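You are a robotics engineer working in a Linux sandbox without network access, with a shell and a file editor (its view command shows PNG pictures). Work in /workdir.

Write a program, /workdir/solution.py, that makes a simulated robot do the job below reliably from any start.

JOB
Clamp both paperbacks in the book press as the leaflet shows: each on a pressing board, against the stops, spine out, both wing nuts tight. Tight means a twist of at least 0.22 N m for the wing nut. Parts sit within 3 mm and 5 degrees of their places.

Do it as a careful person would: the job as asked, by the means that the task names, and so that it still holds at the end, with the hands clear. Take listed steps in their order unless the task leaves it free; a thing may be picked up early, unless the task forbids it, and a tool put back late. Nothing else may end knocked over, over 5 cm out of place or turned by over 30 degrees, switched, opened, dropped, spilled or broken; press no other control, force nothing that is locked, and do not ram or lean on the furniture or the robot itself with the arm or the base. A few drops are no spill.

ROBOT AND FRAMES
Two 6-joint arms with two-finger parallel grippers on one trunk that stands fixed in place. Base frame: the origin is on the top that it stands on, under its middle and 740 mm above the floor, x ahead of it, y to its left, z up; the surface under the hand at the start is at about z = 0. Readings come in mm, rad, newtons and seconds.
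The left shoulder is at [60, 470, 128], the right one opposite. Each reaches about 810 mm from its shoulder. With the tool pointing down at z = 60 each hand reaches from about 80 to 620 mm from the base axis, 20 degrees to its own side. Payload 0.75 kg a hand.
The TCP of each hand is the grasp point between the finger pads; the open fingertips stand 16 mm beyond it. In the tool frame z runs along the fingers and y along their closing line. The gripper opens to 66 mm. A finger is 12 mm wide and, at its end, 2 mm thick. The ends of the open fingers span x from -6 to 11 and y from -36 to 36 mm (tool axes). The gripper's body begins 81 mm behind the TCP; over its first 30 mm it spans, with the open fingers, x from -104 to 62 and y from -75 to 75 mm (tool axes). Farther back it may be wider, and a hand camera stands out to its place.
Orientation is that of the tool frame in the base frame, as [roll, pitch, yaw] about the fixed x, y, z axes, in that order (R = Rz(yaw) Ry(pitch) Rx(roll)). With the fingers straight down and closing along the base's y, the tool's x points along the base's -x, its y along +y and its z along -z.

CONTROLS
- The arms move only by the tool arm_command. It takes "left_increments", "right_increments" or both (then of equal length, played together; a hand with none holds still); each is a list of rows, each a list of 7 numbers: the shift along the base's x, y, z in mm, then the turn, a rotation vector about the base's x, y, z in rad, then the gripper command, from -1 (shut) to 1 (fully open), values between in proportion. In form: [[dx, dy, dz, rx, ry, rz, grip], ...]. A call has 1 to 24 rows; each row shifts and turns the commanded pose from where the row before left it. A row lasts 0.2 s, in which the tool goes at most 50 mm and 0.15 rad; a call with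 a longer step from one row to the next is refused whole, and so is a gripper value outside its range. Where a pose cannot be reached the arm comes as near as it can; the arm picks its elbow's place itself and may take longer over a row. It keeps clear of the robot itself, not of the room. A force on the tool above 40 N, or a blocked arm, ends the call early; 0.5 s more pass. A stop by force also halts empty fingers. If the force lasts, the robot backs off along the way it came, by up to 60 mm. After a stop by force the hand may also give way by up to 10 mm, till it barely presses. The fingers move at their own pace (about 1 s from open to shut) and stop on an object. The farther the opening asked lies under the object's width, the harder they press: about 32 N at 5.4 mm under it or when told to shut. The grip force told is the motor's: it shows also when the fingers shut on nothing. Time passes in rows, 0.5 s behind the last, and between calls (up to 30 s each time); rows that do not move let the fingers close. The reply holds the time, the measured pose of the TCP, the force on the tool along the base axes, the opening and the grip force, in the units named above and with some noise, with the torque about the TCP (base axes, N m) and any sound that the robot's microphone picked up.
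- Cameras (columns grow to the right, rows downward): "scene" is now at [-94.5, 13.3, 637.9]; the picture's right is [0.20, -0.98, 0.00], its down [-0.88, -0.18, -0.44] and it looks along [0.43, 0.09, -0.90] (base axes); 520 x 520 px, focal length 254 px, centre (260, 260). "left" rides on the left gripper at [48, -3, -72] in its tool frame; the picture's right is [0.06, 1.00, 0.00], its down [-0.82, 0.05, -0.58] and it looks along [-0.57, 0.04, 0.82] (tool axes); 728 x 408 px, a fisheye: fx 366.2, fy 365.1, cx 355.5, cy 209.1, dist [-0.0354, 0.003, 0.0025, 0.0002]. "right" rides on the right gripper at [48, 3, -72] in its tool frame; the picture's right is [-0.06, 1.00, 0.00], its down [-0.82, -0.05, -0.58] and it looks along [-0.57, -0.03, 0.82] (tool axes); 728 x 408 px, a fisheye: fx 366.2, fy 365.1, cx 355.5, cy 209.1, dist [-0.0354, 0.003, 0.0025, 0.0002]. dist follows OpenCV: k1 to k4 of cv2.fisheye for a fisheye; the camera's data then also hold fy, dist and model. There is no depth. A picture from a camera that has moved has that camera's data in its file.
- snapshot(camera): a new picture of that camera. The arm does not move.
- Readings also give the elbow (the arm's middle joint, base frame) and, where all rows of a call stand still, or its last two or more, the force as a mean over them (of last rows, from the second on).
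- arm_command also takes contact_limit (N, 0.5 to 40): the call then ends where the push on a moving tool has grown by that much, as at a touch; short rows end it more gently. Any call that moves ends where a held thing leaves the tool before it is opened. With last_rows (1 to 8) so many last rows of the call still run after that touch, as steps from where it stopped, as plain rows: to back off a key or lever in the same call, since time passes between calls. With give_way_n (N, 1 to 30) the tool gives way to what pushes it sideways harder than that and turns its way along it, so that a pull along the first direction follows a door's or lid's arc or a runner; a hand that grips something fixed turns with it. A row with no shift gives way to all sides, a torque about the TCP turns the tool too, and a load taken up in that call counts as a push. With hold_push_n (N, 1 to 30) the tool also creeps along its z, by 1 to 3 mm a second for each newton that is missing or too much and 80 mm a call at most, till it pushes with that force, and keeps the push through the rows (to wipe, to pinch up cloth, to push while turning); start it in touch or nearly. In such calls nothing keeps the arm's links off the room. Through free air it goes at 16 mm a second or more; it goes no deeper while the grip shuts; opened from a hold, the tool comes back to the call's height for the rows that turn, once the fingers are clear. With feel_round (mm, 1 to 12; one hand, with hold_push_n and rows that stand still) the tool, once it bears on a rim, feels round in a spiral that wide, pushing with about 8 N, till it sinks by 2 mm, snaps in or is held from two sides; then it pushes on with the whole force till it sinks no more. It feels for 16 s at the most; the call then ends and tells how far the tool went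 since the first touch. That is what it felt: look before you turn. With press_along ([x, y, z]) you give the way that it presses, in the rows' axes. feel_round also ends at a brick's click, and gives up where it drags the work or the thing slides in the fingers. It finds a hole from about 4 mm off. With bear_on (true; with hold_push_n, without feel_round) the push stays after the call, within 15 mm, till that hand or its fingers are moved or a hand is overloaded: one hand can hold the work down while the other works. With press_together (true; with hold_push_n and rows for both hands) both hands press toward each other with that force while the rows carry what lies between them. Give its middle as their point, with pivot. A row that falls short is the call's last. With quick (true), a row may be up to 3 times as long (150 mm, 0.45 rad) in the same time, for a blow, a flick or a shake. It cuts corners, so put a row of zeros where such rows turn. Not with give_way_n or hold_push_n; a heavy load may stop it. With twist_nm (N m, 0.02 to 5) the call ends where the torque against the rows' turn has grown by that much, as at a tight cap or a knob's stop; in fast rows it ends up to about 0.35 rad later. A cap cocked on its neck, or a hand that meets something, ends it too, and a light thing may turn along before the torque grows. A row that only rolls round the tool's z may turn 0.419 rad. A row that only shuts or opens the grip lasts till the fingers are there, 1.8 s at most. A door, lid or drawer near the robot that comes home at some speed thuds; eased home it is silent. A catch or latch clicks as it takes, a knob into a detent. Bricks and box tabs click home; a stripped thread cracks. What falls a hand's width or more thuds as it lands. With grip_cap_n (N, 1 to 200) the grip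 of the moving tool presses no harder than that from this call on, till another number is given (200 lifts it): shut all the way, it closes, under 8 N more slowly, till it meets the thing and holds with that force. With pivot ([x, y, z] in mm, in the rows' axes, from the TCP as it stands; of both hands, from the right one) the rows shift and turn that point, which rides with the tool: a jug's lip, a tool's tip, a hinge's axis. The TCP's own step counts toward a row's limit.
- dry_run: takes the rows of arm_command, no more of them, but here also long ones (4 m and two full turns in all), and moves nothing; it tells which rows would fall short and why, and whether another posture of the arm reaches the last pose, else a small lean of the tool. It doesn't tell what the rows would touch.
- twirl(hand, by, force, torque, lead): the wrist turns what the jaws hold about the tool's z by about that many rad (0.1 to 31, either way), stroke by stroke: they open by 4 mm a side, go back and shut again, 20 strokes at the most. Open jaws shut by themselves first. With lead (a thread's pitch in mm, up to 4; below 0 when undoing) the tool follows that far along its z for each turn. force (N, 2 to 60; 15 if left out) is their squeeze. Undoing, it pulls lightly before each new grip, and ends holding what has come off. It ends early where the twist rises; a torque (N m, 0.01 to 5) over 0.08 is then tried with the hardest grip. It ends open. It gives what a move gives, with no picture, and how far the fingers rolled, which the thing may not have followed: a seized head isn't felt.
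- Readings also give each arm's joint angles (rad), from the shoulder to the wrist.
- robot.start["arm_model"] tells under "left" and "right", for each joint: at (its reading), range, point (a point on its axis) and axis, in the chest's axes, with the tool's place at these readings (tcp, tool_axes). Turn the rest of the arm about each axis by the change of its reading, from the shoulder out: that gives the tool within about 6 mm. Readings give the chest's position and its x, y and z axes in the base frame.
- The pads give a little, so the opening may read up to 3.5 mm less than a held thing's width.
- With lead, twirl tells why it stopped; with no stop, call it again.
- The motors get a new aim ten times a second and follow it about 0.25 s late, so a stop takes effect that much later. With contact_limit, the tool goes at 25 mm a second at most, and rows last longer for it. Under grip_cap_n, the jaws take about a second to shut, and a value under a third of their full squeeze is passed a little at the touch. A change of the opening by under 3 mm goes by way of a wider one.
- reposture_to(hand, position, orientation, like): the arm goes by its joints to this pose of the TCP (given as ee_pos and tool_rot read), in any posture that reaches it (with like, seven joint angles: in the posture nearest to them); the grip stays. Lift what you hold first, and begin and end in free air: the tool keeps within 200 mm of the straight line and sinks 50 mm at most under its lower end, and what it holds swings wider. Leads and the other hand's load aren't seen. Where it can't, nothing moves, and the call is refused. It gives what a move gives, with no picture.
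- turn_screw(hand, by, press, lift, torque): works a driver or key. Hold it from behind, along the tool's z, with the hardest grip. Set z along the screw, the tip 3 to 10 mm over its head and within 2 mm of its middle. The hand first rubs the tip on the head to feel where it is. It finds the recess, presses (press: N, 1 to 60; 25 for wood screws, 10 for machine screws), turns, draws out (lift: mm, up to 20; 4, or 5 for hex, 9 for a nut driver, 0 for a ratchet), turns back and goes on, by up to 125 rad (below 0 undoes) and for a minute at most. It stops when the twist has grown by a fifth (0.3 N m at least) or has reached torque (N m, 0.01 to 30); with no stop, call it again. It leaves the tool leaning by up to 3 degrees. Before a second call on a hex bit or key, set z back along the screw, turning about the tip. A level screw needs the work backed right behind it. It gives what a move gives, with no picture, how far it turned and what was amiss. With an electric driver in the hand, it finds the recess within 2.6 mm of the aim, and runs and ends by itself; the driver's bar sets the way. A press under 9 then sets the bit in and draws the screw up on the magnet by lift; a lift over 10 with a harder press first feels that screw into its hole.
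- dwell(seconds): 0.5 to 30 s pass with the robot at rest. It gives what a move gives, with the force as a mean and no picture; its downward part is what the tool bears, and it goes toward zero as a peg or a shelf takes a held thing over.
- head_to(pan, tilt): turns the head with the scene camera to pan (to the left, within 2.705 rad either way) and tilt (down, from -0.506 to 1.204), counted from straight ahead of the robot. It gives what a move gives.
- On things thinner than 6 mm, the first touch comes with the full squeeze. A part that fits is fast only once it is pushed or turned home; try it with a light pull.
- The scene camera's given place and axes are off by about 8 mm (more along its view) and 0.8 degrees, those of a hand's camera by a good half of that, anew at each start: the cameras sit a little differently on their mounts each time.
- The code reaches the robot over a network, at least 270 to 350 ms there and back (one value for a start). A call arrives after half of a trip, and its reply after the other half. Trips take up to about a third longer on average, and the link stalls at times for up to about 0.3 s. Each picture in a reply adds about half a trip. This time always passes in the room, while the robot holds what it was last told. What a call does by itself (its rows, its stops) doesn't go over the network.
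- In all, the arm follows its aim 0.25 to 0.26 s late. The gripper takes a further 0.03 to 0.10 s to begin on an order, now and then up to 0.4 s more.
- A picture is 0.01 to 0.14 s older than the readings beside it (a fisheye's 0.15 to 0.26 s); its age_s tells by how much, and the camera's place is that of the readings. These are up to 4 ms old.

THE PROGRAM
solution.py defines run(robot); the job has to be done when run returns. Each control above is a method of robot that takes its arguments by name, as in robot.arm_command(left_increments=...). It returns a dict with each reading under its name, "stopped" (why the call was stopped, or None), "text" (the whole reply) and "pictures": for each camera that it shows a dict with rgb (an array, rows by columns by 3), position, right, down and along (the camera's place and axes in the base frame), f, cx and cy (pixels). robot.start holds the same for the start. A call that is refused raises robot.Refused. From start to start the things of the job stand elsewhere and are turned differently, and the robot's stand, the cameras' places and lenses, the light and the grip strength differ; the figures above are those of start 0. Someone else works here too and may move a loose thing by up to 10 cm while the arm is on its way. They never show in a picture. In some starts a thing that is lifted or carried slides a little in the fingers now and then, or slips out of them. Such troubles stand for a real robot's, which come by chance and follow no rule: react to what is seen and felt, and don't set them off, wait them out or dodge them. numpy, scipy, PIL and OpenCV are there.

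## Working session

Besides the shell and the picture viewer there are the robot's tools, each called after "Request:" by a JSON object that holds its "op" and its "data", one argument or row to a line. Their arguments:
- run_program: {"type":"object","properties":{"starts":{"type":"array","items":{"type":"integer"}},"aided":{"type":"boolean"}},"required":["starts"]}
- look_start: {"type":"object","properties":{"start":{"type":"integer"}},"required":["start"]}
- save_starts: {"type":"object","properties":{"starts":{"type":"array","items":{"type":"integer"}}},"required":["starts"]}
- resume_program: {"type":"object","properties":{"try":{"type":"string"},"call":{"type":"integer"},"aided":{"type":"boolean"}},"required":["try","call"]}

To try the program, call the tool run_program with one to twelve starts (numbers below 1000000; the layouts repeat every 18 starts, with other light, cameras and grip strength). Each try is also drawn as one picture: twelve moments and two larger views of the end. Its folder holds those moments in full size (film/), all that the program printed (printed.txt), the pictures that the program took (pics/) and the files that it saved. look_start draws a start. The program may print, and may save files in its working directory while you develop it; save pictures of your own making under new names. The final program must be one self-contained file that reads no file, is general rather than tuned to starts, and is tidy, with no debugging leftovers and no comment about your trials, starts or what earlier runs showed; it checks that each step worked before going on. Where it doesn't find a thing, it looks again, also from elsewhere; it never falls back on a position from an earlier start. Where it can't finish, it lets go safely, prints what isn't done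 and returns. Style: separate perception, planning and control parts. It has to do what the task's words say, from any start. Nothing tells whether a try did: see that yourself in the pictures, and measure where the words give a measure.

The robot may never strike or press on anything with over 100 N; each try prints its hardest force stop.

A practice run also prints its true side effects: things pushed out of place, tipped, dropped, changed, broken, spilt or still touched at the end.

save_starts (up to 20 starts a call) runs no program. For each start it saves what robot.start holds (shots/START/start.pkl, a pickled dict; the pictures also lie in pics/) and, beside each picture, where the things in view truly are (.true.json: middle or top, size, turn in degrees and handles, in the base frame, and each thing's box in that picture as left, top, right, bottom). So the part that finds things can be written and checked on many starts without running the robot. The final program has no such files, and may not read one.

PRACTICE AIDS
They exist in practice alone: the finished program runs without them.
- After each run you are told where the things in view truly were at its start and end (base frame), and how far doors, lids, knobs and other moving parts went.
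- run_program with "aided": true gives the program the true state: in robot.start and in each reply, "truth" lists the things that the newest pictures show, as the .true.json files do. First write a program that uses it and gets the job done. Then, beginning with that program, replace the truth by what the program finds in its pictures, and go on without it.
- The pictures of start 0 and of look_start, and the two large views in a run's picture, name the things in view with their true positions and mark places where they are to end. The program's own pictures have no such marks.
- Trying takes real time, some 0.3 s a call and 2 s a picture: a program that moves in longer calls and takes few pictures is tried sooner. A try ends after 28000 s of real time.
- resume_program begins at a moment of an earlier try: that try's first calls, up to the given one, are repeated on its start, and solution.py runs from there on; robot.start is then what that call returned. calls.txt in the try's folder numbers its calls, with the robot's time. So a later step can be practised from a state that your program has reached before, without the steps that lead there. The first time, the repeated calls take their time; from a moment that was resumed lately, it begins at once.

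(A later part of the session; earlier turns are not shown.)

```bash
cd /workdir; cat src/i_plan.py src/b2_things.py src/g_route.py
```

```text
# ============================================================================
# Planning: which hand takes a thing how, and where it hands the thing over
# ============================================================================

# A thing's poses that one grasp has to serve, the first being where it rests
Stop = collections.namedtuple("Stop", "poses cost")
Leg = collections.namedtuple("Leg", "hand grasp stop final")

# Turning a nut with the fingertips: their gap, the roll before they meet the wings, and the wrist's range
STROKE_GAP, FREE_ROLL, ROLL_END = 24.0, 52 * DEG, 2.9


def stop_at(pose, cost=0.0, rise=40.0):
    return Stop(np.array([pose, shift(rise / 2 * Z) @ pose, shift(rise * Z) @ pose]), cost)


def nearer_hand(point):
    return HANDS[int(point[1] < 0)]


def lowest(shape, pose):
    return carry(pose, shape.hull)[:, 2].min()


class Planner:
    """Chooses hands, grasps and places by reach and by room."""

    LOW_THINGS, REGRASP = 36.0, 7.0
    TIPS = np.array([(-2.6, 0, FINGERTIP), (7.3, 0, FINGERTIP)])
    BODY = np.array([(62, 22, -62), (-104, 30, -81), (40, 75, -81), (-40, 75, -81)])

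    def __init__(self, world, router):
        self.world, self.router = world, router

    def strain(self, hand, tools):
        """How awkward these tool poses are; infinite where the arm can't take them."""
        joints, spare = self.world.joints_for(hand, tools.reshape(-1, 4, 4))
        up, height = tools[..., 2, :3].reshape(-1, 3), tools[..., 2, 3].ravel()
        body = height + (up[:, [0, 2]] @ self.BODY[:, [0, 2]].T - np.abs(up[:, 1:2]) * self.BODY[:, 1]).min(1)
        room = self.world.drives[hand].arm.room(joints)
        cost = np.maximum(60 - spare, 0) / 10 + 5 * np.maximum(0.35 - room, 0) + np.arccos(np.clip(-up[:, 2], -1, 1))
        cost += np.maximum(np.abs(joints[:, 3]) - 1, 0) + np.maximum(70 - body, 0) / 20
        return np.where(self.router.allows(hand, joints, spare) & (body > self.LOW_THINGS), cost, np.inf).reshape(tools.shape[:-2])

    def roomy(self, hand, tools, gap, but=(), margin=3.0):
        """Whether the hand and its forearm keep off the things at all these tool poses."""
        obstacles = self.router.obstacles(but)
        return all(self.router.room(self.router.limbs(hand, joints, gap), obstacles, -margin - 3) > margin
                   for joints in self.world.joints_for(hand, tools)[0])

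    def choose(self, options, but=(), gap=66.0, margin=3.0):
        """Of (cost, hand, tool poses) the cheapest that can be done, as (hand, tool poses)."""
        options = [(cost + self.strain(hand, np.array(tools)).max(), hand, tools) for cost, hand, tools in options]
        for cost, hand, tools in sorted(options, key=lambda option: option[0]):
            if np.isfinite(cost) and self.roomy(hand, tools, gap, but, margin):
                return hand, tools
        return None, None

    def viewpoint(self, hand, point, distance, unlike=()):
        """A tool pose from which the hand's camera looks at a point, near the present one or unlike others."""
        options, now = [], self.world.tool(hand)
        for heading, lean in itertools.product(np.arange(0, 360, 30) * DEG, np.array([0, 20, 35]) * DEG):
            tool = turn(heading * Z) @ turn(lean * Y) @ pointing(0 * Z, Y, -Z)
            tool = shift(point - carry(tool @ MOUNTS[hand], distance * Z)) @ tool
            turns = [separation(tool, other)[1] for other in unlike]
            options.append((-3 * min(*turns, 1.6) if turns else 2 * separation(tool, now)[1], hand, [tool]))
        _, tools = self.choose(options, margin=25.0)
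        return tools and tools[0]

    def turner(self, nut):
        """The hand that can roll right round with its fingertips at a nut, and its lean as a rotation vector."""
        leans = [0 * Z] + [lean * DEG * np.array([np.cos(heading), np.sin(heading), 0])
                           for lean in range(4, 33, 4) for heading in np.arange(0, 360, 15) * DEG]
        options = []
        for hand, lean in itertools.product(HANDS, leans):
            tool = between_wings(self.world.pose(nut), lean)
            rolls = np.linspace(-ROLL_END, ROLL_END, 12) - self.world.joints_for(hand, tool)[0][5]
            options.append((60 * lean @ lean, hand, [tool @ turn(roll * Z) for roll in rolls]))
        hand, tools = self.choose(options, [nut], STROKE_GAP)
        return hand, hand and angle_between(tools[0][:3, 2], -Z) * unit(np.cross(tools[0][:3, 2], Z))

    def free_places(self, thing, bare):
        """Stops on the bare table where a thing may be set down."""
        places = np.array(list(itertools.product(range(-20, 500, 30), range(-300, 301, 30), [0])))
        stops = []
        for rest, yaw in itertools.product(thing.rests, np.arange(0, 360, 30) * DEG):
            pose = turn(yaw * Z) @ rest
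            footprint = carry(pose, thing.shape.hull) * (1, 1, 0)
            stops += [stop_at(shift(place) @ pose, self.REGRASP) for place in places[bare(places[:, None] + footprint).all(1)]]
        return stops

    def next_leg(self, thing, targets, between=()):
        """The first leg of the cheapest way that takes a thing to one of the targets, by way of other places if need be."""
        pose, holder = self.world.pose(thing), self.world.holder(thing)
        ways = [(hand, grasp) for hand in HANDS for grasp in thing.grasps]
        if holder:
            tool = inverse(self.world.values[thing])
            alike = min(range(len(ways)), key=lambda i: np.dot((1, 60), separation(ways[i][1].pose, tool)))
            ways.append((holder, ways[alike][1]._replace(pose=tool)))
        stops = [stop_at(pose), *targets, *between]
        final = np.isin(np.arange(len(stops)), np.arange(len(targets)) + 1)
        poses, costs = np.array([stop.poses for stop in stops]), np.array([stop.cost for stop in stops])
        floors = np.array([min(lowest(thing.shape, stop.poses[0]), 12) for stop in stops])
        table = np.zeros((len(stops), len(ways)))
        for i, (hand, grasp) in enumerate(ways):
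            tools = np.concatenate([poses @ grasp.pose, poses[:, :1] @ grasp.pose @ shift(-30 * Z)], axis=1)
            strain = self.strain(hand, tools).max(1)
            tips = tools[:, 0, 2, 3] + (tools[:, 0, 2, :3] @ self.TIPS.T).min(1)
            allowed = (tips > floors - 2.5) & (final | (strain < 4.5) | (np.arange(len(stops)) == 0))
            table[:, i] = np.where(allowed, strain + grasp.cost / 2, np.inf)
        if holder:
            table[0] = [np.inf] * (len(ways) - 1) + [0]
        for _ in range(400):
            chain = self.cheapest(table, costs, final)
            if chain is None:
                break
            tight = [(stop, way) for stop, way in chain
                     if not (holder and stop == 0)
                     and not self.serves(thing, stops[stop], *ways[way], -0.5 if final[stop] or stop == 0 else 12.0)]
            if not tight:
                return Leg(*ways[chain[0][1]], stops[chain[1][0]], final[chain[1][0]])
            for stop, way in tight:
                table[stop, way] = np.inf
        return None

    def serves(self, thing, stop, hand, grasp, margin):
        """Whether there is room for a grasp at a stop."""
        tools = [stop.poses[0] @ grasp.pose, stop.poses[-1] @ grasp.pose]
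        return self.roomy(hand, tools, grasp.opening, [thing], margin)

    @staticmethod
    def cheapest(table, costs, final):
        """The cheapest chain of (stop, way) pairs from stop 0 to a final stop."""
        to_go = np.where(final, costs, np.inf)
        for _ in range(2):
            held = (table + to_go[:, None]).min(0)
            to_go = np.where(final, costs, costs + (table + held).min(1))
            to_go[0] = np.inf
        stop, chain = 0, []
        while not final[stop]:
            held = (table + to_go[:, None]).min(0)
            way = (table[stop] + held).argmin()
            if not np.isfinite(table[stop, way] + held[way]):
                return None
            chain += [(stop, way), ((table[:, way] + to_go).argmin(), way)]
            stop = chain[-1][0]
        return chain


def plate_stops(press, height):
    """A board or the platen at its height in the press, either way round, and over the studs."""
    levels = (height + 6, STUD_TOP, STUD_TOP + 12)
    return [Stop(np.array([press @ flat(0, 0, level, yaw) for level in levels]), 0.0) for yaw in (0, np.pi)]


def wiggle(size):
    """Shifts and turns that rub a plate's two holes round on the studs."""
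    k = np.arange(1, 23)
    sizes = size * np.interp(k, (0, 4, 10, 19, 22), (0, 0, 1, 1, 0))
    return np.column_stack([0.8 * sizes * np.cos(1.05 * k), sizes * np.sin(1.05 * k), sizes * np.sin(0.65 * k) / 130])


def guesses():
    """Shifts and turns at which to try a plate on the studs, the likeliest first."""
    steps = sorted(itertools.product((0, -1, 1), repeat=3), key=lambda step: np.abs(step).sum())
    return np.array([steps[0], *steps[:15]]) * (2.4, 2.4, DEG)


BOOK_SHORT = 20.0


def book_tilted(book, height, tilt):
    """In the press's frame: a book that stands on its fore edge, short of the stops, with the spine raised."""
    return turn(-tilt * X, np.array([0, STOP_Y - BOOK_SHORT, height])) @ shift(-BOOK_SHORT * Y) @ book_seat(book, height)


def book_seat(book, height):
    return shift(0, STOP_Y - BOOK_WIDTH / 2, height + book.shape.bounds[1, 2])


def book_stops(press, book, height):
    stops = []
    for tilt in np.array([30, 37, 44, 51]) * DEG:
        tilted = book_tilted(book, height, tilt)
        spine = np.array([0, -BOOK_WIDTH / 2, 0])
        lowered = shift(carry(book_tilted(book, height, 0), spine) - carry(tilted, spine) - 20 * Y) @ tilted @ shift(20 * Z)
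        stops.append(Stop(press @ np.array([tilted, lowered, shift(25 * Z) @ tilted @ shift(-50 * Y)]), abs(tilt - 37 * DEG) * 6))
    return stops


def book_face(side):
    """In a book's frame, the middle of its spine (side 0) or of an end, with y pointing into the book."""
    return flat(side * BOOK_LENGTH / 2, 0, 0, side * np.pi / 2) if side else shift(0, -BOOK_WIDTH / 2, 0)


def pushes(face, short):
    """Ways to push a face to this pose with both fingertips, from so far short of it."""
    options = []
    for hand, lean in itertools.product(HANDS, np.array([0, 10, 22, 35, 50, 60]) * DEG):
        tool = turn(lean * X) @ pointing(0 * Z, -X, -Z)
        tool = shift(-2 * Z - carry(tool, (-3, 0, FINGERTIP))) @ tool
        options.append((4 * abs(lean - 22 * DEG), hand, [face @ shift(y * Y) @ tool for y in (-short, 0)]))
    return options


def on_stud(side, level, yaw=0.0):
    return flat(side * STUD_X, 0, level, yaw)


def nut_stops(press, sides):
    """A nut on one of these studs at any turn: where its thread starts, and over the stud."""
    return [Stop(press @ np.array([on_stud(side, level, yaw) for level in (THREAD_START, STUD_TOP + 8, STUD_TOP + 24)]), 0.0)
            for side in sides for yaw in np.arange(0, 360, 15) * DEG]


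def between_wings(nut, lean):
    """The tool pose with the fingertips on either side of a nut's hub, leaning by a rotation vector."""
    height = 11 + 9 * np.linalg.norm(lean)
    return shift(carry(nut, height * Z)) @ turn(lean) @ flat(0, 0, FINGERTIP, yaw_of(nut)) @ pointing(0 * Z, Y, -Z)


Grasp = collections.namedtuple("Grasp", "pose width opening cost")
STANDING = turn(-np.pi / 2 * X)


class Thing:
    """Something on the table, with the poses that it may rest in and the ways to grasp it."""

    def __init__(self, name, shape, rests=(), grasps=()):
        self.name, self.shape, self.rests, self.grasps = name, shape, rests, grasps


def grasps_at(point, closing, along, leans, depth, width, spare, cost=0.0, sides=(1, -1)):
    """Grasps that meet a point at a depth behind the fingertips and lean about the closing line."""
    return [Grasp(pointing(point, side * closing, along) @ turn(lean * DEG * Y) @ shift(-2.3 * (depth < 10.5), 0, depth - FINGERTIP),
                  width, min(width + spare, 66), cost + abs(lean) / 20)
            for side in sides for lean in leans]


def make_board():
    grasps = [grasp for end, (depth, cost) in itertools.product((-1, 1), ((10, 0.0), (5.9, 4.0)))
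              for grasp in grasps_at((end * 91, 0, 4.5), -end * Y, -Z, [0], depth, 40, 16, cost, sides=[1])]
    return Thing("pressing board", eared_shape("board", BOARD_THICK), [shift(0, 0, 0)], grasps)


def make_platen():
    return Thing("platen", platen_shape(), [shift(0, 0, 0)], grasps_at((0, 0, 36), Y, -Z, range(-30, 31, 10), 16, 20, 30))


def make_book(colour):
    grasps = grasps_at((0, -BOOK_WIDTH / 2, 0), Z, Y, range(-45, 46, 15), 23, BOOK_THICK[colour], 26)
    return Thing(f"{colour} paperback", book_shape(colour), [shift(0, 0, BOOK_WIDTH / 2) @ STANDING], grasps)


def make_nut():
    """It is held by the tips of its wings or by its hub."""
    grasps = grasps_at((0, 0, 18), X, -Z, [0], 11, NUT_SPAN, 17)
    grasps += grasps_at((0, 0, 18), X, -Z, (-30, -15, 15, 30), 9, NUT_SPAN, 17, 1.0)
    grasps += grasps_at((0, 0, 18), X, -Z, (-117, -90, -80, 80, 90, 117), 2.5, NUT_SPAN, 14, 3.0)
    grasps += grasps_at((0, 0, 8), Y, -Z, (-30, -15, 0, 15, 30), 4, 16, 18, 2.0)
    return Thing("wing nut", nut_shape(), [shift(0, 0, 0), shift(0, 0, 12.5) @ turn(117 * DEG * X)], grasps)


# ============================================================================
# Planning: room to move
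# ============================================================================

def box_distance(points, boxes):
    """The least distance of the points from the boxes; below 0 if one is inside."""
    out = np.abs(points[:, None] - boxes.mean(1)) - np.ptp(boxes, axis=1) / 2
    return (np.linalg.norm(np.maximum(out, 0), axis=2) + np.minimum(out.max(2), 0)).min()


def clearance(shape, pose, other, other_pose, enough=40.0):
    """The distance between two solids, up to what is enough."""
    least, relative = enough, inverse(other_pose) @ pose
    for one, two, seen in ((shape, other, relative), (other, shape, inverse(relative))):
        points = carry(seen, one.hull)
        points = points[((points > two.bounds[0] - enough) & (points < two.bounds[1] + enough)).all(1)]
        if len(points):
            least = min(least, box_distance(points, two.boxes))
    return least


class Router:
    """Finds free ways for an arm among the things, the robot's body and the other arm."""

    SPARE_REACH, SPARE_ANGLE = 24.0, 0.1

    def __init__(self, world):
        self.world, self.body = world, body_shape([drive.arm.shoulder for drive in world.drives.values()])
        self.forearm = forearm_shape(world.drives["left"].arm.fore)

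    def limbs(self, hand, joints, gap, load=None):
        """The solids of an arm at these readings; load is a shape with its pose in the tool frame."""
        frames = self.world.drives[hand].arm.frames(joints + self.world.values[hand, "offsets"])
        tool = frames[-1] @ self.world.values[hand, "slack"]
        solids = [(hand_shape(round(gap)), tool), (self.forearm, frames[2])]
        return solids + ([(load[0], tool @ load[1])] if load else [])

    def load(self, hand):
        thing = self.world.held(hand)
        return (thing.shape, self.world.values[thing]) if thing else None

    def obstacles(self, but=(), beside=None):
        """The solids in the room; with a hand named, also the arm that works beside it."""
        world = self.world
        solids = [(thing.shape, world.pose(thing)) for thing in world.things if thing not in but and not world.holder(thing)]
        for hand, drive in world.drives.items():
            if beside not in (hand, None):
                solids += self.limbs(hand, drive.joints, drive.gap, self.load(hand))
        return solids + [(self.body, np.eye(4))]

    @staticmethod
    def room(solids, obstacles, floor=0.0):
        heights = [carry(pose, shape.hull)[:, 2].min() - floor for shape, pose in solids]
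        return min(heights + [clearance(*solid, *obstacle) for solid in solids for obstacle in obstacles])

    def allows(self, hand, joints, spare):
        within = self.world.drives[hand].arm.room(joints) > self.SPARE_ANGLE
        return (spare > self.SPARE_REACH) & within & (joints[..., 4] > 0.25) & (np.abs(joints[..., 3]) < 2.2)

    def line(self, hand, start, goal):
        """Joint readings along the straight way between two tool poses."""
        distance, angle = separation(start, goal)
        count = int(max(distance / 6, angle / 0.04)) + 2
        return self.world.joints_for(hand, [blend(start, goal, share) for share in np.linspace(0, 1, count)])[0]

    def drawn_in(self, hand, pose):
        """A tool pose moved towards the shoulder as far as the arm's reach asks."""
        inward = unit((self.world.drives[hand].arm.shoulder - carry(pose, -200 * Z)) * (1, 1, 0))
        poses = np.array([shift(drawn * inward) @ pose for drawn in range(0, 200, 4)])
        return poses[np.argmax(self.world.joints_for(hand, poses)[1] > self.SPARE_REACH)]

    def way_out(self, hand, pose, height, aside):
        """The way from a tool pose up to a height and then aside towards the arm's shoulder, as legs."""
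        top = self.drawn_in(hand, shift(max(height - pose[2, 3], 0) * Z) @ pose)
        outward = np.sign(self.world.drives[hand].arm.shoulder[1]) * Y
        return [self.line(hand, pose, top), self.line(hand, top, self.drawn_in(hand, shift(aside * outward) @ top))]

    def ways(self, hand, goal):
        """Ways to a tool pose as legs of joint readings: direct, over ever greater heights, and round by the shoulder."""
        arm = self.world.drives[hand].arm
        for aside, height, detour in itertools.product((0, 130), (0, 200, 260, 320, 380), (False, True)):
            out, back = (self.way_out(hand, pose, height, aside) for pose in (self.world.tool(hand), goal))
            corners = [out[-1][-1], back[-1][-1]]
            if detour:
                middle = np.mean(corners, axis=0)
                corners.insert(1, np.array([middle[0], -0.45, 1.75, 0, 1.75, middle[5]]))
            across = [np.linspace(a, b, int(np.abs(a - b).max() / 0.03) + 2) for a, b in zip(corners, corners[1:])]
            legs = out + across + [leg[::-1] for leg in back[::-1]]
            legs = [leg for leg in legs if np.ptp(leg, axis=0).max() > 1e-4] or legs[-1:]
            if all(np.abs(np.diff(leg, axis=0)).max() < 0.3 and arm.room(leg).min() > 0 for leg in legs):
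                yield legs

    def route(self, hand, goal):
        """The first way to a tool pose that keeps the widest margin; None if all are too tight."""
        drive, obstacles, load = self.world.drives[hand], self.obstacles(beside=hand), self.load(hand)

        @functools.cache
        def room_and_place(joints):
            joints = np.array(joints)
            return self.room(self.limbs(hand, joints, drive.gap, load), obstacles, 25.0), drive.arm.tool(joints)[:3, 3]

        ends = [room_and_place(tuple(joints)) for joints in (drive.joints, self.world.joints_for(hand, goal)[0])]

        def free(joints, margin):
            room, place = room_and_place(tuple(joints))
            return room >= min([margin] + [near - 3 + margin / 160 * np.linalg.norm(place - end) for near, end in ends])

        ways = list(self.ways(hand, goal))
        for margin, legs in itertools.product((25, 15, 8), ways):
            if all(free(joints, margin) for joints in np.vstack(legs)[::3]):
                return legs
        return None
```

```bash
cd /workdir; cat src/e2_eyes.py src/e_world.py; sed -n 1,231p src/b_parts.py
```

```text
class Eyes:
    """Takes pictures and keeps the world's estimate up with them."""

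    def __init__(self, link, world):
        self.link, self.world, self.pixels = link, world, {}
        pictures = link.readings["pictures"]
        self.white = {name: table_colour(data["rgb"]) for name, data in pictures.items()}

    def picture(self, name, mask=True):
        picture = Picture(self.link.call("snapshot", camera=name)["pictures"][name], self.white[name])
        picture.name = name
        if mask and name in HANDS:
            for side in (-1, 1):
                corners = on_finger(FINGER, self.world.drives[name].gap, side)
                picture.cover(carry(inverse(self.world.values[name, "mount"]), corners))
        return picture

    def screens(self, picture, but=()):
        """What may hide a thing from the camera, with poses in the camera's frame."""
        world = self.world
        solids = [(thing.shape, world.pose(thing)) for thing in world.things if thing not in but]
        solids += [(hand_shape(round(drive.gap)), world.tool(hand)) for hand, drive in world.drives.items() if hand != picture.name]
        camera = inverse(world.camera(picture.name, picture))
        return [(shape, camera @ pose) for shape, pose in solids]

    def check_fingers(self, hand):
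        """Finds where the camera sits on a hand from the outline of the open fingers."""
        picture = self.picture(hand, mask=False)
        expected, rates = self.world.relation(hand, picture, hand)
        doubt = 2 * rates @ self.world.covariance @ rates.T + spread(0.3, 0.2)
        fit = match(picture, fingers_shape(self.world.drives[hand].gap), expected, doubt)
        if fit.share > 0.7:
            self.world.absorb(fit, hand, picture, hand)
        return fit.share > 0.7

    def taken(self, thing, pose, sight=0 * Z):
        """Whether another thing of the same kind is at this pose, or a loose one on this line of sight through it."""
        middle = thing.shape.bounds.mean(0)
        for other in self.world.things:
            if other is not thing and other.name == thing.name:
                off = carry(pose - self.world.pose(other), middle)
                off -= (other not in self.world.carrier) * (off @ sight) * sight
                if np.linalg.norm(off) < 25 or clearance(thing.shape, pose, other.shape, self.world.pose(other)) < -2:
                    return True
        return False

    def see(self, picture, thing, roving=True):
        """Looks for a thing about where it should be; if roving, also where it may have got to."""
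        world, screens = self.world, self.screens(picture, [thing])
        expected, rates = relation = world.relation(picture.name, picture, thing)
        doubt = 2 * rates @ world.covariance @ rates.T + spread(0.5, 0.4)
        if world.holder(thing):
            leeway = spread((4, 1, 4), (2, 10, 2), inverse(world.values[thing]))
        elif thing in world.carrier:
            leeway = world.upright(thing, (6, 6, 4), (3, 3, 4))
        else:
            leeway = world.upright(thing, (40, 40, 4), (2.5, 2.5, 15))
        fit = match(picture, thing.shape, expected, doubt, screens)
        if roving and (fit.share < 0.75 or not fit.good):
            wider = match(picture, thing.shape, expected, doubt + leeway, screens)
            if wider.good and wider.support > max(fit.support + 12, 10):
                fit = wider
        if not fit.good or self.taken(thing, world.camera(picture.name, picture) @ fit.pose):
            return None
        if world.weigh(fit, relation)[2] > 25:
            if not roving or fit.support < 10:
                return None
            world.doubt(thing, leeway)
        world.absorb(fit, picture.name, picture, thing)
        return fit

    def look(self, name, *things, besides=()):
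        """Takes a picture and tells whether the things are all seen in it; others are used if they show."""
        picture = self.picture(name)
        seen = [self.see(picture, thing) for thing in things]
        for thing in besides:
            self.see(picture, thing, roving=False)
        return all(seen)

    def find(self, picture, things, floors=(10.0,)):
        """Searches the whole picture for things of one kind that aren't known, resting at about these heights."""
        world, missing = self.world, [thing for thing in things if thing not in self.world.values]
        if not missing:
            return
        camera, shape, screens = world.camera(picture.name, picture), things[0].shape, self.screens(picture)
        rests = [shift(floor * Z) @ rest for floor in floors for rest in things[0].rests]
        solids = [(other.shape, world.pose(other)) for other in world.things if other.rests]
        for fit in discover(picture, camera, shape, rests, screens):
            middle = carry(fit.pose, shape.bounds.mean(0))
            if not missing or not fit.good or fit.share < 0.7 or self.taken(missing[0], camera @ fit.pose, camera[:3, :3] @ unit(middle)):
                continue
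            if all(clearance(shape, camera @ fit.pose, *solid) > -7 for solid in solids):
                thing, pose = missing.pop(0), title_first(picture, fit.pose) if shape.colour in BOOK_THICK else fit.pose
                world.place(thing, camera @ pose, (40, 40, 11), (3, 3, 10))
                world.absorb(Fit(picture, shape, pose, pose, spread(8, 4), screens), picture.name, picture, thing)
                self.pixels[thing] = picture.focal[0] * np.ptp(shape.bounds[:, 0]) / np.linalg.norm(middle)

    def vague(self, thing):
        """Whether a loose thing was too small, where it was found, to tell how it lies."""
        return thing in self.world.values and thing not in self.world.carrier and self.pixels[thing] < 25

    def bare_table(self, picture):
        """A test of where this scene picture shows nothing but the table, with room round it."""
        bare = cv2.medianBlur(np.uint8(picture.tint("table") > 0.3), 3)
        bare, camera = np.float32(cv2.erode(bare, np.ones((15, 15)))), inverse(self.world.camera("scene", picture))
        return lambda points: picture.sample(bare, picture.project(carry(camera, points))) > 0.5


# ============================================================================
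# Perception: one estimate of the things and of the arms' and cameras' errors
# ============================================================================

class World:
    """A Kalman filter over poses. Each error is a twist in the frame of its own pose.

    A hand's true pose is that of its joint readings plus constant offsets, moved by
    a slack that changes as the arm moves. The pose of a thing that a hand or the press
    carries is kept in the carrier's frame.
    """

    SLACK = spread(0.9, 0.22)
    PICTURE = spread(0.15, 0.12)

    def __init__(self, drives):
        self.drives, self.values, self.slots, self.covariance = drives, {}, {}, np.zeros((0, 0))
        self.carrier, self.last = {}, {}
        self.put("scene", np.eye(4), spread((8, 8, 14), 0.9))
        for hand, drive in drives.items():
            self.put((hand, "offsets"), np.zeros(6), np.diag(np.array([0.8, 1.0, 1.2, 2.2, 2.0, 3.0]) * DEG) ** 2)
            self.put((hand, "slack"), np.eye(4), self.SLACK)
            self.put((hand, "mount"), MOUNTS[hand], spread(4.5, 0.5))
            self.last[hand] = drive.arm.tool(drive.joints)

    @property
    def things(self):
        return [key for key in self.values if isinstance(key, Thing)]

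    def put(self, key, value, covariance):
        """Sets a value afresh, with no ties to the others."""
        if key not in self.slots:
            self.slots[key] = slice(len(self.covariance), len(self.covariance) + 6)
            self.covariance = np.pad(self.covariance, (0, 6))
        slot = self.slots[key]
        self.covariance[slot] = self.covariance[:, slot] = 0
        self.values[key], self.covariance[slot, slot] = value, covariance

    def doubt(self, key, covariance):
        self.covariance[self.slots[key], self.slots[key]] += covariance

    def upright(self, thing, mm, degrees):
        """A covariance along and about the base's axes at a thing's middle, in the thing's frame."""
        pose = self.pose(thing)
        return spread(mm, degrees, inverse(pose) @ shift(carry(pose, thing.shape.bounds.mean(0))))

    def catch_up(self):
        """Lets the slack of each hand fade and renew with the way that it has gone."""
        for hand, drive in self.drives.items():
            now, key = drive.arm.tool(drive.joints), (hand, "slack")
            distance, angle = separation(now, self.last[hand])
            kept = np.exp(-distance / 120 - angle / 0.6)
            self.values[key], self.last[hand] = from_twist(kept * to_twist(self.values[key])), now
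            self.covariance[self.slots[key]] *= kept
            self.covariance[:, self.slots[key]] *= kept
            self.doubt(key, (1 - kept ** 2) * self.SLACK + (distance > 0) * spread(0.25, 0.05))

    def tool(self, hand):
        self.catch_up()
        drive = self.drives[hand]
        return drive.arm.tool(drive.joints + self.values[hand, "offsets"]) @ self.values[hand, "slack"]

    def joints_for(self, hand, poses):
        """The joint readings at which the tool truly has these poses, and the reach left over."""
        joints, spare = self.drives[hand].arm.solve(np.asarray(poses) @ inverse(self.values[hand, "slack"]))
        return joints - self.values[hand, "offsets"], spare

    def pose(self, thing):
        """Where a thing, or the tool of a named hand, is in the base frame."""
        if thing in HANDS:
            return self.tool(thing)
        return self.pose(self.carrier[thing]) @ self.values[thing] if thing in self.carrier else self.values[thing]

    def held(self, hand):
        return next((thing for thing, carrier in self.carrier.items() if carrier == hand), None)

    def holder(self, thing):
        return self.carrier[thing] if self.carrier.get(thing) in HANDS else None

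    def place(self, thing, pose, mm, degrees, carrier=None):
        """Takes a thing to be at a pose in the base frame, or in that of its carrier."""
        self.carrier.pop(thing, None)
        if carrier:
            self.carrier[thing] = carrier
        self.put(thing, pose, np.zeros((6, 6)))
        self.doubt(thing, self.upright(thing, mm, degrees))

    def forget(self, thing):
        self.carrier.pop(thing, None)
        self.values.pop(thing, None)

    def effect(self, key, pose):
        """How the errors move a pose whose own error has this key, as base-frame twists."""
        rates = np.zeros((6, len(self.covariance)))
        rates[:, self.slots[key]] = adjoint(pose)
        return rates

    def effects(self, thing):
        """How all errors move a thing or a named hand's tool."""
        if thing in HANDS:
            drive, rates = self.drives[thing], self.effect((thing, "slack"), self.tool(thing))
            rates[:, self.slots[thing, "offsets"]] = drive.arm.screws(drive.joints + self.values[thing, "offsets"])
            return rates
        return self.effect(thing, self.pose(thing)) + (self.effects(self.carrier[thing]) if thing in self.carrier else 0)

    def camera(self, name, picture):
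        if name == "scene":
            return picture.given_pose @ self.values[name]
        return self.tool(name) @ self.values[name, "mount"]

    def relation(self, name, picture, thing):
        """A thing's pose in a camera's frame, and how the errors move it in its own frame."""
        camera, pose = self.camera(name, picture), self.pose(thing)
        rates = self.effect(name, camera) if name == "scene" else self.effect((name, "mount"), camera) + self.effects(name)
        return inverse(camera) @ pose, adjoint(inverse(pose)) @ (self.effects(thing) - rates)

    def weigh(self, fit, relation):
        """The fit's pull on the errors, its gain, and how unlikely it is."""
        expected, rates = relation
        prior = rates @ self.covariance @ rates.T + self.PICTURE
        gain = np.linalg.inv(np.eye(6) + fit.information @ prior)
        pull = gain @ (fit.information @ to_twist(inverse(expected) @ fit.pose) + fit.gradient)
        return pull, gain @ fit.information, pull @ prior @ pull

    def absorb(self, fit, name, picture, thing):
        """Takes in the fit of a thing, or of a named hand's fingers."""
        total = np.zeros(len(self.covariance))
        for _ in range(3):
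            expected, rates = self.relation(name, picture, thing)
            pull, gain, _ = self.weigh(fit, (expected, rates))
            step = self.covariance @ rates.T @ (pull + gain @ rates @ total) - total
            total += step
            for key, value in self.values.items():
                part = step[self.slots[key]]
                self.values[key] = value + part if value.ndim == 1 else value @ from_twist(part)
        shared = self.covariance @ rates.T
        self.covariance -= shared @ gain @ shared.T
        self.covariance = (self.covariance + self.covariance.T) / 2


# ============================================================================
# The things of the job and the robot's hand, each in its own frame
# ============================================================================

class Shape:
    """Edge samples to match with pictures, and boxes that stand for the solid.

    A row of edges holds a point, the tangent, the normals of the two faces, whether
    the edge shows only as an outline, and whether it borders the shape's colour.
    """

    def __init__(self, colour=None, step=5.0):
        self.colour, self.step = colour, step
        self.edges, self.boxes = np.zeros((0, 14)), np.zeros((0, 2, 3))

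    def line(self, a, b, one, other, smooth=False, tinted=True):
        a, b = np.array(a, float), np.array(b, float)
        count = max(1, round(np.linalg.norm(b - a) / self.step))
        points = a + np.outer((np.arange(count) + 0.5) / count, b - a)
        rest = np.tile([*unit(b - a), *one, *other, smooth, tinted], (count, 1))
        self.edges = np.vstack([self.edges, np.hstack([points, rest])])

    def border(self, a, b, face, outward, tinted=True):
        """An edge that is an outline from wherever the face is seen."""
        self.line(a, b, face, 0.1 * np.asarray(outward) - face, tinted=tinted)

    def prism(self, outline, low, high, frame=np.eye(4), tinted=True, foot=True):
        up = frame[:3, 2]
        bottom, top = (carry(frame, [(x, y, z) for x, y in outline]) for z in (low, high))
        sides = np.cross(unit(top - np.roll(top, 1, axis=0)), up)
        for i in range(len(outline)):
            self.line(top[i - 1], top[i], up, sides[i], tinted=tinted)
            if foot:
                self.line(bottom[i - 1], bottom[i], -up, sides[i], tinted=tinted)
            corner = np.cross(sides[i - 1], sides[i]) @ up
            if corner > 0:
                self.line(bottom[i - 1], top[i - 1], sides[i - 1], sides[i], corner < 0.55, tinted)

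    def solid(self, one, other):
        self.boxes = np.vstack([self.boxes, [np.sort([one, other], axis=0)]])

    def block(self, one, other, **options):
        (x0, y0, z0), (x1, y1, z1) = np.sort([one, other], axis=0)
        self.prism([(x0, y0), (x1, y0), (x1, y1), (x0, y1)], z0, z1, **options)
        self.solid(one, other)

    def rod(self, x, y, radius, low, high, **options):
        self.prism(circle(x, y, radius), low, high, **options)
        for a, b in ((0.92, 0.38), (0.38, 0.92), (0.7, 0.7)):
            self.solid((x - a * radius, y - b * radius, low), (x + a * radius, y + b * radius, high))

    def hole(self, x, y, radius, height, facing=Z):
        rim = circle(x, y, radius)
        for i in range(len(rim)):
            self.line((*rim[i - 1], height), (*rim[i], height), facing, facing, tinted=False)

    def hull(self):
        """Points along the edges of the boxes."""
        points = []
        for low, high in self.boxes:
            ticks = [np.linspace(a, b, int((b - a) / 14) + 2) for a, b in zip(low, high)]
            grid = np.array(list(itertools.product(*ticks)))
            points.append(grid[(np.isclose(grid, low) | np.isclose(grid, high)).sum(1) >= 2])
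        return np.vstack(points)

    def bounds(self):
        return np.array([self.boxes[:, 0].min(0), self.boxes[:, 1].max(0)])


def circle(x, y, radius, count=20):
    angles = np.arange(count) * 2 * np.pi / count
    return np.column_stack([x + radius * 1.008 * np.cos(angles), y + radius * 1.008 * np.sin(angles)])


def rounded(corners, radii):
    """The outline through right-angled corners, each rounded off."""
    corners, outline = np.array(corners, float), []
    for i, (corner, radius) in enumerate(zip(corners, radii)):
        back, ahead = unit(corners[i - 1] - corner), unit(corners[(i + 1) % len(corners)] - corner)
        outline += [corner + radius * (back * (1 - np.sin(t)) + ahead * (1 - np.cos(t)))
                    for t in np.linspace(0, np.pi / 2, 4)]
    return outline


STUD_X, STUD_TOP, THREAD_END, STOP_Y, BED = 90.0, 134.0, 102.0, 47.0, 50.0
BOARD_THICK, PLATEN_THICK, BOOK_LENGTH, BOOK_WIDTH = 9.0, 16.0, 148.0, 105.0
BOOK_THICK = {"green": 20.0, "pink": 17.0}
HANDLE_TOP, NUT_SPAN, NUT_HEIGHT, PITCH, THREAD_START = 42.0, 43.0, 24.0, 1.25, 128.0
FINGERTIP = 16.0


def press_shape():
    """The origin is on the table between the studs; y points to the stops."""
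    shape = Shape("blue")
    shape.block((-120.2, -44, 23.7), (120.2, 62, BED - 1.7))
    for side in (-1, 1):
        shape.block((side * 86.5, -70, 0), (side * 115, 70, 23.7), tinted=False)
        shape.rod(side * STUD_X, 0, 3.9, BED, STUD_TOP - 1, tinted=False, foot=False)
        shape.hole(side * STUD_X, 0, 3, STUD_TOP)
        shape.rod(side * 45, STOP_Y + 5, 4.8, BED, 111, foot=False)
    return shape


def eared_shape(colour, thickness):
    """A plate with an ear at each end and a hole in each ear; the origin is under its middle."""
    shape = Shape(colour)
    half = [(76, -44), (76, -20), (116, -20), (116, 20), (76, 20), (76, 44)]
    shape.prism(rounded(half + [(-x, -y) for x, y in half], (4, 3, 8, 8, 3, 4) * 2), 0, thickness)
    shape.solid((-75, -43, 0), (75, 43, thickness))
    shape.solid((-114, -19, 0), (114, 19, thickness))
    for side in (-1, 1):
        shape.hole(side * STUD_X, 0, 4.7, thickness)
        shape.hole(side * STUD_X, 0, 4.7, 0, -Z)
    return shape


def platen_shape():
    shape = eared_shape("blue", PLATEN_THICK)
    shape.block((-54.5, -9.7, PLATEN_THICK), (54.5, 9.7, HANDLE_TOP), foot=False, tinted=False)
    return shape


def book_shape(colour):
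    """The origin is in the middle; the spine faces -y and the front cover +z."""
    shape = Shape(colour)
    half = np.array([BOOK_LENGTH, BOOK_WIDTH, BOOK_THICK[colour]]) / 2
    shape.block(-half, half)
    return shape


def nut_shape():
    """The origin is under the hub; the wings stand along x."""
    shape = Shape("brass", 1.8)
    shape.rod(0, 0, 7.95, 0, 11.6)
    shape.hole(0, 0, 4.25, 11.6)
    shape.hole(0, 0, 4.25, 0, -Z)
    wing = [(7.8, 2.9), (16.1, 6.0), (21.5, 14.3), (21.5, 21.2), (18.3, 24), (13.3, 24), (7.8, 11.7)]
    for side in (-1, 1):
        shape.prism(wing, -2, 2, from_axes(side * X, Z, -side * Y, 0 * Z))
        shape.solid((side * 12.5, -2, 13), (side * 21, 2, 22))
        shape.solid((side * 7, -2, 6), (side * 16, 2, 13))
    return shape


RACK_SLOTS = {"green": (-85, 55), "pink": (-29.5, 55)}


def rack_shape():
    """The parts holder: a plate with ribs on either side of each book, and two rails."""
    shape = Shape("wood")
    shape.prism([(-120, -140), (120, -140), (120, 140), (-120, 140)], 0, 8)
    shape.solid((-120, -140, 0), (120, 140, 5))
    for (colour, (x, y)), side in itertools.product(RACK_SLOTS.items(), (-1, 1)):
        middle = x + side * (BOOK_THICK[colour] / 2 + 4)
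        shape.block((middle - 2.5, y - 60, 8), (middle + 2.5, y + 60, 30), tinted=False, foot=False)
    for side in (-1, 1):
        shape.block((side * 45.5, -127, 8), (side * 54.5, -49, 22), tinted=False, foot=False)
    return shape


def leaflet_shape():
    """A sheet that leans back on its stand and faces -y."""
    shape = Shape()
    for low in range(0, 265, 38):
        shape.solid((-210, low / 2 - 100, low), (210, 96, low + 38))
    return shape


def leaflet_marks(across, up):
    """Points on the leaflet that lie so far from the middle of each of its nine drawings."""
    cells = [(x + across, y + up, 0) for x in (-135, 0, 135) for y in (46, 129, 212)]
    return carry(shift(0, -96, 0) @ turn(63 * DEG * X), cells)


MOUNTS = {"left": from_twist([47.3, -2.8, -71.1, -0.4901, -0.4617, 1.4598]),
          "right": from_twist([47.6, 2.9, -72.1, -0.4691, -0.4980, 1.5748])}
FINGER = np.array([(7.29, 0.53, 16.0), (-2.61, 0.53, 16.0), (-24.26, 6.29, -46.2), (7.29, 2.91, 16.0),
                   (15.72, 21.12, -26.2), (17.6, 25.4, -37.2), (25, 26.4, -45.2), (27, 26.4, -56), (22, 6.3, -60),
                   (-30, 7, -70), (-24, 27, -60)])


def on_finger(points, gap, side):
    return (np.asarray(points) + gap / 2 * Y) * (1, side, 1)


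def fingers_shape(gap):
    """The outline of the fingers as the hand's own camera sees it, in the tool frame."""
    shape = Shape("finger", 2.0)
    for side in (-1, 1):
        corners = on_finger(FINGER, gap, side)
        for a, b, outward in ((0, 1, Z), (1, 2, -side * Y), (0, 3, Z), (3, 4, side * Y), (4, 5, side * Y)):
            shape.border(corners[a], corners[b], unit(MOUNTS["left"][:3, 3] - corners[a]), outward)
        window = on_finger([(7.76, 6.88, -39.2), (9.15, 6.88, -44.4), (19.14, 6.88, -54.7)], gap, side)
        for a, b in zip(window, window[1:]):
            shape.border(a, b, unit(MOUNTS["left"][:3, 3] - a), Z, tinted=False)
    return shape


@functools.cache
def hand_shape(gap):
    """The room that a hand takes, in the tool frame."""
    shape = Shape()
    steps = (16, 10, 2, -8, -20, -36, -81)
    for side, (front, back) in itertools.product((-1, 1), zip(steps, steps[1:])):
        depth = min(FINGERTIP - back, 60)
        shape.solid(*on_finger([(-3 - 0.35 * depth, 0, back), (7.5 + 0.2 * depth, 3 + 0.44 * depth, front)], gap, side))
    shape.solid((-40, -75, -125), (40, 75, -81))
    shape.solid((-104, -30, -150), (62, 30, -81))
    shape.solid((34, -22, -81), (62, 22, -62))
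    shape.solid((-36, -36, -235), (36, 36, -111))
    return shape


def forearm_shape(length):
    shape = Shape()
    shape.solid((-32, -36, -30), (32, 36, length + 20))
    return shape


def body_shape(shoulders):
    """The camera's mast and the feet of the arms, in the base frame."""
    shape = Shape()
    shape.solid((-46, -46, 0), (46, 46, 45))
    shape.solid((-40, -24, 45), (24, 24, 720))
    for x, y, z in shoulders:
        shape.rod(x, y, 100, 0, z + 20)
    return shape
```

```bash
cd /workdir; cat dev/dbg.py; cat dev/ed.py; cat mock.sh; cat dev/plan_test.py
```

```text
import time,pickle
np.set_printoptions(suppress=True,precision=1,linewidth=190)
_log=open('log.txt','w');_t0=time.time();_S={}
def log(*a):
    print('[%3d]'%_S.get('n',0),*a,file=_log);_log.flush()
def tw(T): return to_twist(T)*[1,1,1,1/DEG,1/DEG,1/DEG]
_call=Link.call
def _c(self,control,**k):
    r=_call(self,control,**k);_S['n']=_S.get('n',0)+1;_S['link']=self
    if r.get('stopped'): log('STOPPED',control,r['stopped'])
    for w in('thud','click','crack','sound'):
        if w in r.get('text',''): log('SOUND',[l for l in r['text'].split('\n') if w in l]);break
    if r.get('truth'): _S.setdefault('truth',{}).update({n:[t for t in r['truth'] if t['name']==n] for n in{t['name'] for t in r['truth']}})
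    return r
Link.call=_c
def truth(name):
    return [(t['centre'],t['yaw'],t['tilt']) for t in _S.get('truth',{}).get(name,[])]
_pic=Eyes.picture
def _p(self,name,**k):
    p=_pic(self,name,**k);p.n=_S['n'];p.k=_S['k']=_S.get('k',0)+1;p.over=p.data['rgb'][:,:,::-1].copy();return p
Eyes.picture=_p
def _draw(p,shape,T,col,screens=()):
    s=Sighting(p,shape,T,screens)
    for x in s.pixels[s.clear]: cv2.circle(p.over,tuple((x*8).round().astype(int)),6,col,-1,cv2.LINE_AA,3)
    cv2.imwrite('ov_%04d_%s.jpg'%(p.n,p.name),p.over[::-1,::-1] if p.name!='scene' else p.over,[1,88])
_match=match
def match(picture,shape,expected,cov,screens=()):
    f=_match(picture,shape,expected,cov,screens)
    if _S.get('record'):
        with open('matches.pkl','ab') as o: pickle.dump(dict(n=picture.n,k=picture.k,name=picture.name,clear=np.packbits(picture.clear>0),white=_S['job'].eyes.white[picture.name],what=_S.get('what'),colour=shape.colour,expected=expected,cov=cov,screens=[(a.boxes,b) for a,b in screens],pose=f.pose,share=f.share,count=f.count,contrast=f.contrast),o)
    _S.setdefault('fits',[]).append(f);return f
_see=Eyes.see
def _s(self,p,thing,**k):
    _S['what']=thing.name;w=self.world;rel=w.relation(p.name,p,thing);P0=w.pose(thing);_S['fits']=[];sc=self.screens(p,[thing]);cov=w.covariance.copy()
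    f=_see(self,p,thing,**k);g=f or _S['fits'][0]
    c2=w.covariance;w.covariance=cov;chi=w.weigh(g,rel)[2];w.covariance=c2
    _draw(p,thing.shape,g.pose,(0,0,255) if f else (255,0,255),sc)
    _S['what']=None;P=w.pose(thing);mid=shift(thing.shape.bounds.mean(0))
    log(' see',p.name,thing.name,'OK' if f else 'FAIL',' '.join('(%d %.2f %.2f)'%(x.count,x.share,x.contrast) for x in _S['fits']),'chi %.0f'%chi,'d',tw(inverse(rel[0]@mid)@g.pose@mid),'at',(P@mid)[:3,3],'yaw %.1f'%(yaw_of(P)/DEG),'up',P[:3,2]/DEG,('held %s'%tw(_S['job'].grasps[w.holder(thing)].pose@w.values[thing]) if w.holder(thing) else ''))
    return f
Eyes.see=_s
def state(h,goal=None,tag=''):
    d=h.drive;P=h.pose
    log(tag,h.name,'at',P[:3,3],('err %s %s'%(P[:3,3]-goal[:3,3],rotation_of(P@inverse(goal))/DEG) if goal is not None else ''),'F',d.read('contact_force'),'T',np.array2string(d.read('torque'),precision=2),'gap',d.gap,d.read('grasp_force'))
def calib(w):
    for h in HANDS: log(h,'off',w.values[h,'offsets']/DEG,'sd',np.sqrt(np.diag(w.covariance)[w.slots[h,'offsets']])/DEG,'mount',tw(inverse(MOUNTS[h])@w.values[h,'mount']),'slack',tw(w.values[h,'slack']))
    log('scene',tw(w.values['scene']))

_leg=Planner.next_leg
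def _l(self,thing,targets,between=()):
    t=time.process_time();r=_leg(self,thing,targets,between)
    log('PLAN',thing.name,'places',len(between),'%.1fs'%(time.process_time()-t),r and (r.hand,'grasp',[i for i,g in enumerate(thing.grasps) if g is r.grasp],'final' if r.final else 'via',tw(r.stop.poses[0])))
    return r
Planner.next_leg=_l
def everything(j): return [j.press,j.leaflet]+j.boards+j.books+[j.platen]+j.nuts+[j.rack]
def save(j,tag):
    E=everything(j);k=lambda x:E.index(x) if isinstance(x,Thing) else x;w=j.world
    d=dict(values={k(a):v for a,v in w.values.items()},slots={k(a):v for a,v in w.slots.items()},cov=w.covariance,carrier={k(a):k(b) for a,b in w.carrier.items()},last=w.last,
      drives={h:(x.aim,x.sag,x.opening,x.lead) for h,x in w.drives.items()},readings={a:v for a,v in j.link.readings.items() if a!='truth'},white=j.eyes.white,pixels={k(a):v for a,v in j.eyes.pixels.items()},grasps={h:tuple(g) for h,g in j.grasps.items()},n=_S['n'],extra=_S.get('extra'))
    pickle.dump(d,open('%s.pkl'%tag,'wb'));log('SAVED',tag,'call',_S['n'])
def load(robot,path):
    d=pickle.load(open(path,'rb'))
    class R:
        start={**d['readings'],**{k:v for k,v in robot.start.items() if k!='pictures'},'pictures':pickle.load(open('/workdir/shots/0/start.pkl','rb'))['pictures']}
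        def __getattr__(s,n): return getattr(robot,n)
    j=Job(R());E=everything(j);k=lambda x:E[x] if isinstance(x,int) else x;w=j.world
    w.values={k(a):v for a,v in d['values'].items()};w.slots={k(a):v for a,v in d['slots'].items()};w.covariance=d['cov'];w.carrier={k(a):k(b) for a,b in d['carrier'].items()};w.last=d['last']
    for h,x in w.drives.items():
        x.aim,x.sag,x.opening,x.lead=d['drives'][h];log(h,'joint diff',(x.joints-np.array(d['readings'][h+'_joint angles'])[x.arm.used]*x.arm.signs)*1000)
    j.eyes.white=d['white'];j.eyes.pixels={k(a):v for a,v in d['pixels'].items()};j.grasps={h:Grasp(*g) for h,g in d['grasps'].items()};_S['n']=d['n'];_S['job']=j;_S['extra']=d.get('extra')
    return j

_follow=Drive.follow
def _fo(self,path,touching=False,**k):
    q0=self.joints;r=_follow(self,path,touching,**k)
    if _S.get('record'):
        with open('drive.pkl','ab') as o: pickle.dump(dict(n=_S['n'],hand=self.hand,q0=q0,goal=np.array(path[-1]),before=np.array(path[max(-2,-len(path))]),q=self.joints,aim=self.aim,sag=self.sag,touching=touching,F=self.read('contact_force'),T=self.read('torque'),tool=self.arm.tool(self.joints),screws=self.arm.screws(self.joints),held=getattr(_S['job'].world.held(self.hand),'name',None)),o)
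    return r
Drive.follow=_fo

import traceback
_print=print
def print(*a,**k):
    _print(*a,**k)
    if 'file' not in k: log('PRINT',*a)
def _wrap(cls,name,before=None,after=None):
    f=getattr(cls,name)
    @functools.wraps(f)
    def g(self,*a,**k):
        if before: before(self,*a,**k)
        r=f(self,*a,**k)
        if after: after(self,r,*a,**k)
        return r
    setattr(cls,name,g)
def _ch(j,r,hand,*a,**k):
    t=j.world.held(hand.name);state(hand,None,'hold')
    if np.hypot(*j.in_press(t)[:2,3])<160: log('   in press',t.name,tw(j.in_press(t)),'holes %s'%j.holes(t)[:,2] if t in j.boards+[j.platen] else '')
_wrap(Job,'check_hold',after=_ch)
_wrap(Job,'inspect',after=lambda j,r,h,t:log('INSPECT',t.name,r,tw(j.in_press(t))))
_wrap(Job,'push_book',before=lambda j,b,h,s:log('PUSH',s,j.misfit(b,h)/(1,1,DEG)))
_wrap(Job,'seat_book',after=lambda j,r,b,h:log('SEATED',j.misfit(b,h)/(1,1,DEG)))
_wrap(Job,'get_clear',before=lambda j,h:state(h,None,'CLEAR'))
_wrap(Job,'calibrate',after=lambda j,r:calib(j.world))
_wrap(Job,'scan',after=lambda j,r,*a:log('SCAN',[(t.name[:5],list(map(round,j.middle_of(t))),round(yaw_of(j.world.pose(t))/DEG)) for t in j.world.things if t not in j.world.carrier]))
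_wrap(Planner,'turner',after=lambda p,r,n:_S.__setitem__('turner',r))
def _rn(j,h,n):
    _S['rolls']=[];_S['j6']=h.drive.joints[5];_S['off']=(inverse(j.world.pose(n))@h.pose@shift(16*Z))[:3,3]
_wrap(Job,'reach_nut',after=_rn)
_wrap(Drive,'roll',after=lambda d,r,a,*x,**k:_S.setdefault('rolls',[]).append('%.0f:%.2f'%((d.joints[5]-_S.get('j6',0))/DEG,d.twist)))
_wrap(Job,'turn_nut',after=lambda j,r,n,limit=None:log('TURN',j.nuts.index(n),_S['turner'][0],'lean %.0f'%(np.linalg.norm(_S['turner'][1])/DEG),'limit',limit,r,'level %.1f'%j.nut_level(n),'off',_S['off'],' '.join(_S['rolls'])))
def _at(j,step):
    _S['job']=j;_S['step']=_S.get('step',-1)+1;log('STEP',_S['step'],getattr(step,'func',step).__name__,'t',j.link.readings['time_s'],'cpu %.0f'%time.process_time())
    if _S['step']: save(j,'step%d'%_S['step'])
_wrap(Job,'attempt',before=_at)
_run=run
def run(robot):
    _S['step']=-1;_S['n']=0;_S['record']=type(robot).__name__!='Mock'
    try: _run(robot)
    except Exception: print(traceback.format_exc()[-700:])
def resume(robot,path,step):
    j=load(robot,path);steps=j.steps()[step:];_S['step']=step-1
    try:
        while steps and j.attempt(steps[0][1]): steps.pop(0)
        j.leave();print('left',len(steps))
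    except Exception: print(traceback.format_exc()[-700:])
_wrap(Job,'examine',after=lambda j,r,kind,*a:log('EXAMINE',[(t.name[:5],list(map(round,j.middle_of(t))),round(yaw_of(j.world.pose(t))/DEG),round(j.world.pose(t)[2,2],2)) for t in kind if t in j.world.values]))
def sub(path,*pairs):
    s=open(path).read()
    for a,b in zip(pairs[::2],pairs[1::2]):
        assert s.count(a)==1,(path,a,s.count(a));s=s.replace(a,b)
    open(path,'w').write(s)
def between(path,a,b,new):
    s=open(path).read();i=s.index(a);j=s.index(b,i) if b else len(s);open(path,'w').write(s[:i]+new+s[j:])
#!/bin/bash
export OMP_NUM_THREADS=1 OPENBLAS_NUM_THREADS=1
(python /workdir/dev/mock.py 0 1 2 3 4 5 6 7 8 > /tmp/a.txt 2>&1 & python /workdir/dev/mock.py 9 10 11 12 13 14 15 16 17 > /tmp/b.txt 2>&1; wait); cat /tmp/a.txt /tmp/b.txt
import os,sys;os.makedirs('/tmp/w',exist_ok=True);os.chdir('/tmp/w')
import json,glob
src=open('/workdir/solution.py').read();exec(src)
def log(*a):pass
def layout(s):
    T={}
    for f in glob.glob(f'/workdir/shots/{s}/pics/*.true.json'):
        for t in json.load(open(f))['things']: T[(t['name'],tuple(t['centre']))]=t
    return list(T.values())
def truepose(t):
    x,y,z=t['centre'];n=t['name'];a=t['yaw']*DEG
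    if 'paperback' in n: return flat(x,y,z-.5,a-np.pi/2)@STANDING
    T=flat(x,y,z,a)
    if n=='wing nut' and t['tilt']>30: T=T@turn(t['tilt']*DEG*X)
    return T@shift(0,0,-t['size'][2]/2)
def make(s):
    class R: start=pickle.load(open(f'/workdir/shots/{s}/start.pkl','rb'))
    j=Job(R());w=j.world;L=layout(s);by=lambda n:[t for t in L if t['name']==n]
    for n,ths in(('press base',[j.press]),('pressing board',j.boards),('green paperback',j.books[:1]),('pink paperback',j.books[1:]),('press platen',[j.platen]),('wing nut',j.nuts),('book press leaflet',[j.leaflet])):
        for t,th in zip(by(n),ths): w.place(th,truepose(t),1,1)
    if j.leaflet not in w.values: w.place(j.leaflet,flat(540 if s==6 else 630,100,0,-np.pi/2),1,1)
    h=by('press parts holder')[0];w.place(j.rack,flat(*h['centre'][:2],0,h['yaw']*DEG),1,1)
    boxes=[(inverse(flat(*t['centre'],t['yaw']*DEG)),np.array(t['size'][:2])/2+18) for t in L if t['name'] in('press base','press parts holder','board rest','book press leaflet','press platen')]
    def bare(p):
        ok=(np.hypot(p[...,0],p[...,1])>66)&((p[...,0]>0)|(abs(p[...,1])>70))&(p[...,0]>-80)
        for T,h in boxes: ok&=(np.abs(carry(T,p)[...,:2])>h).any(-1)
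        return ok
    return j,bare
```

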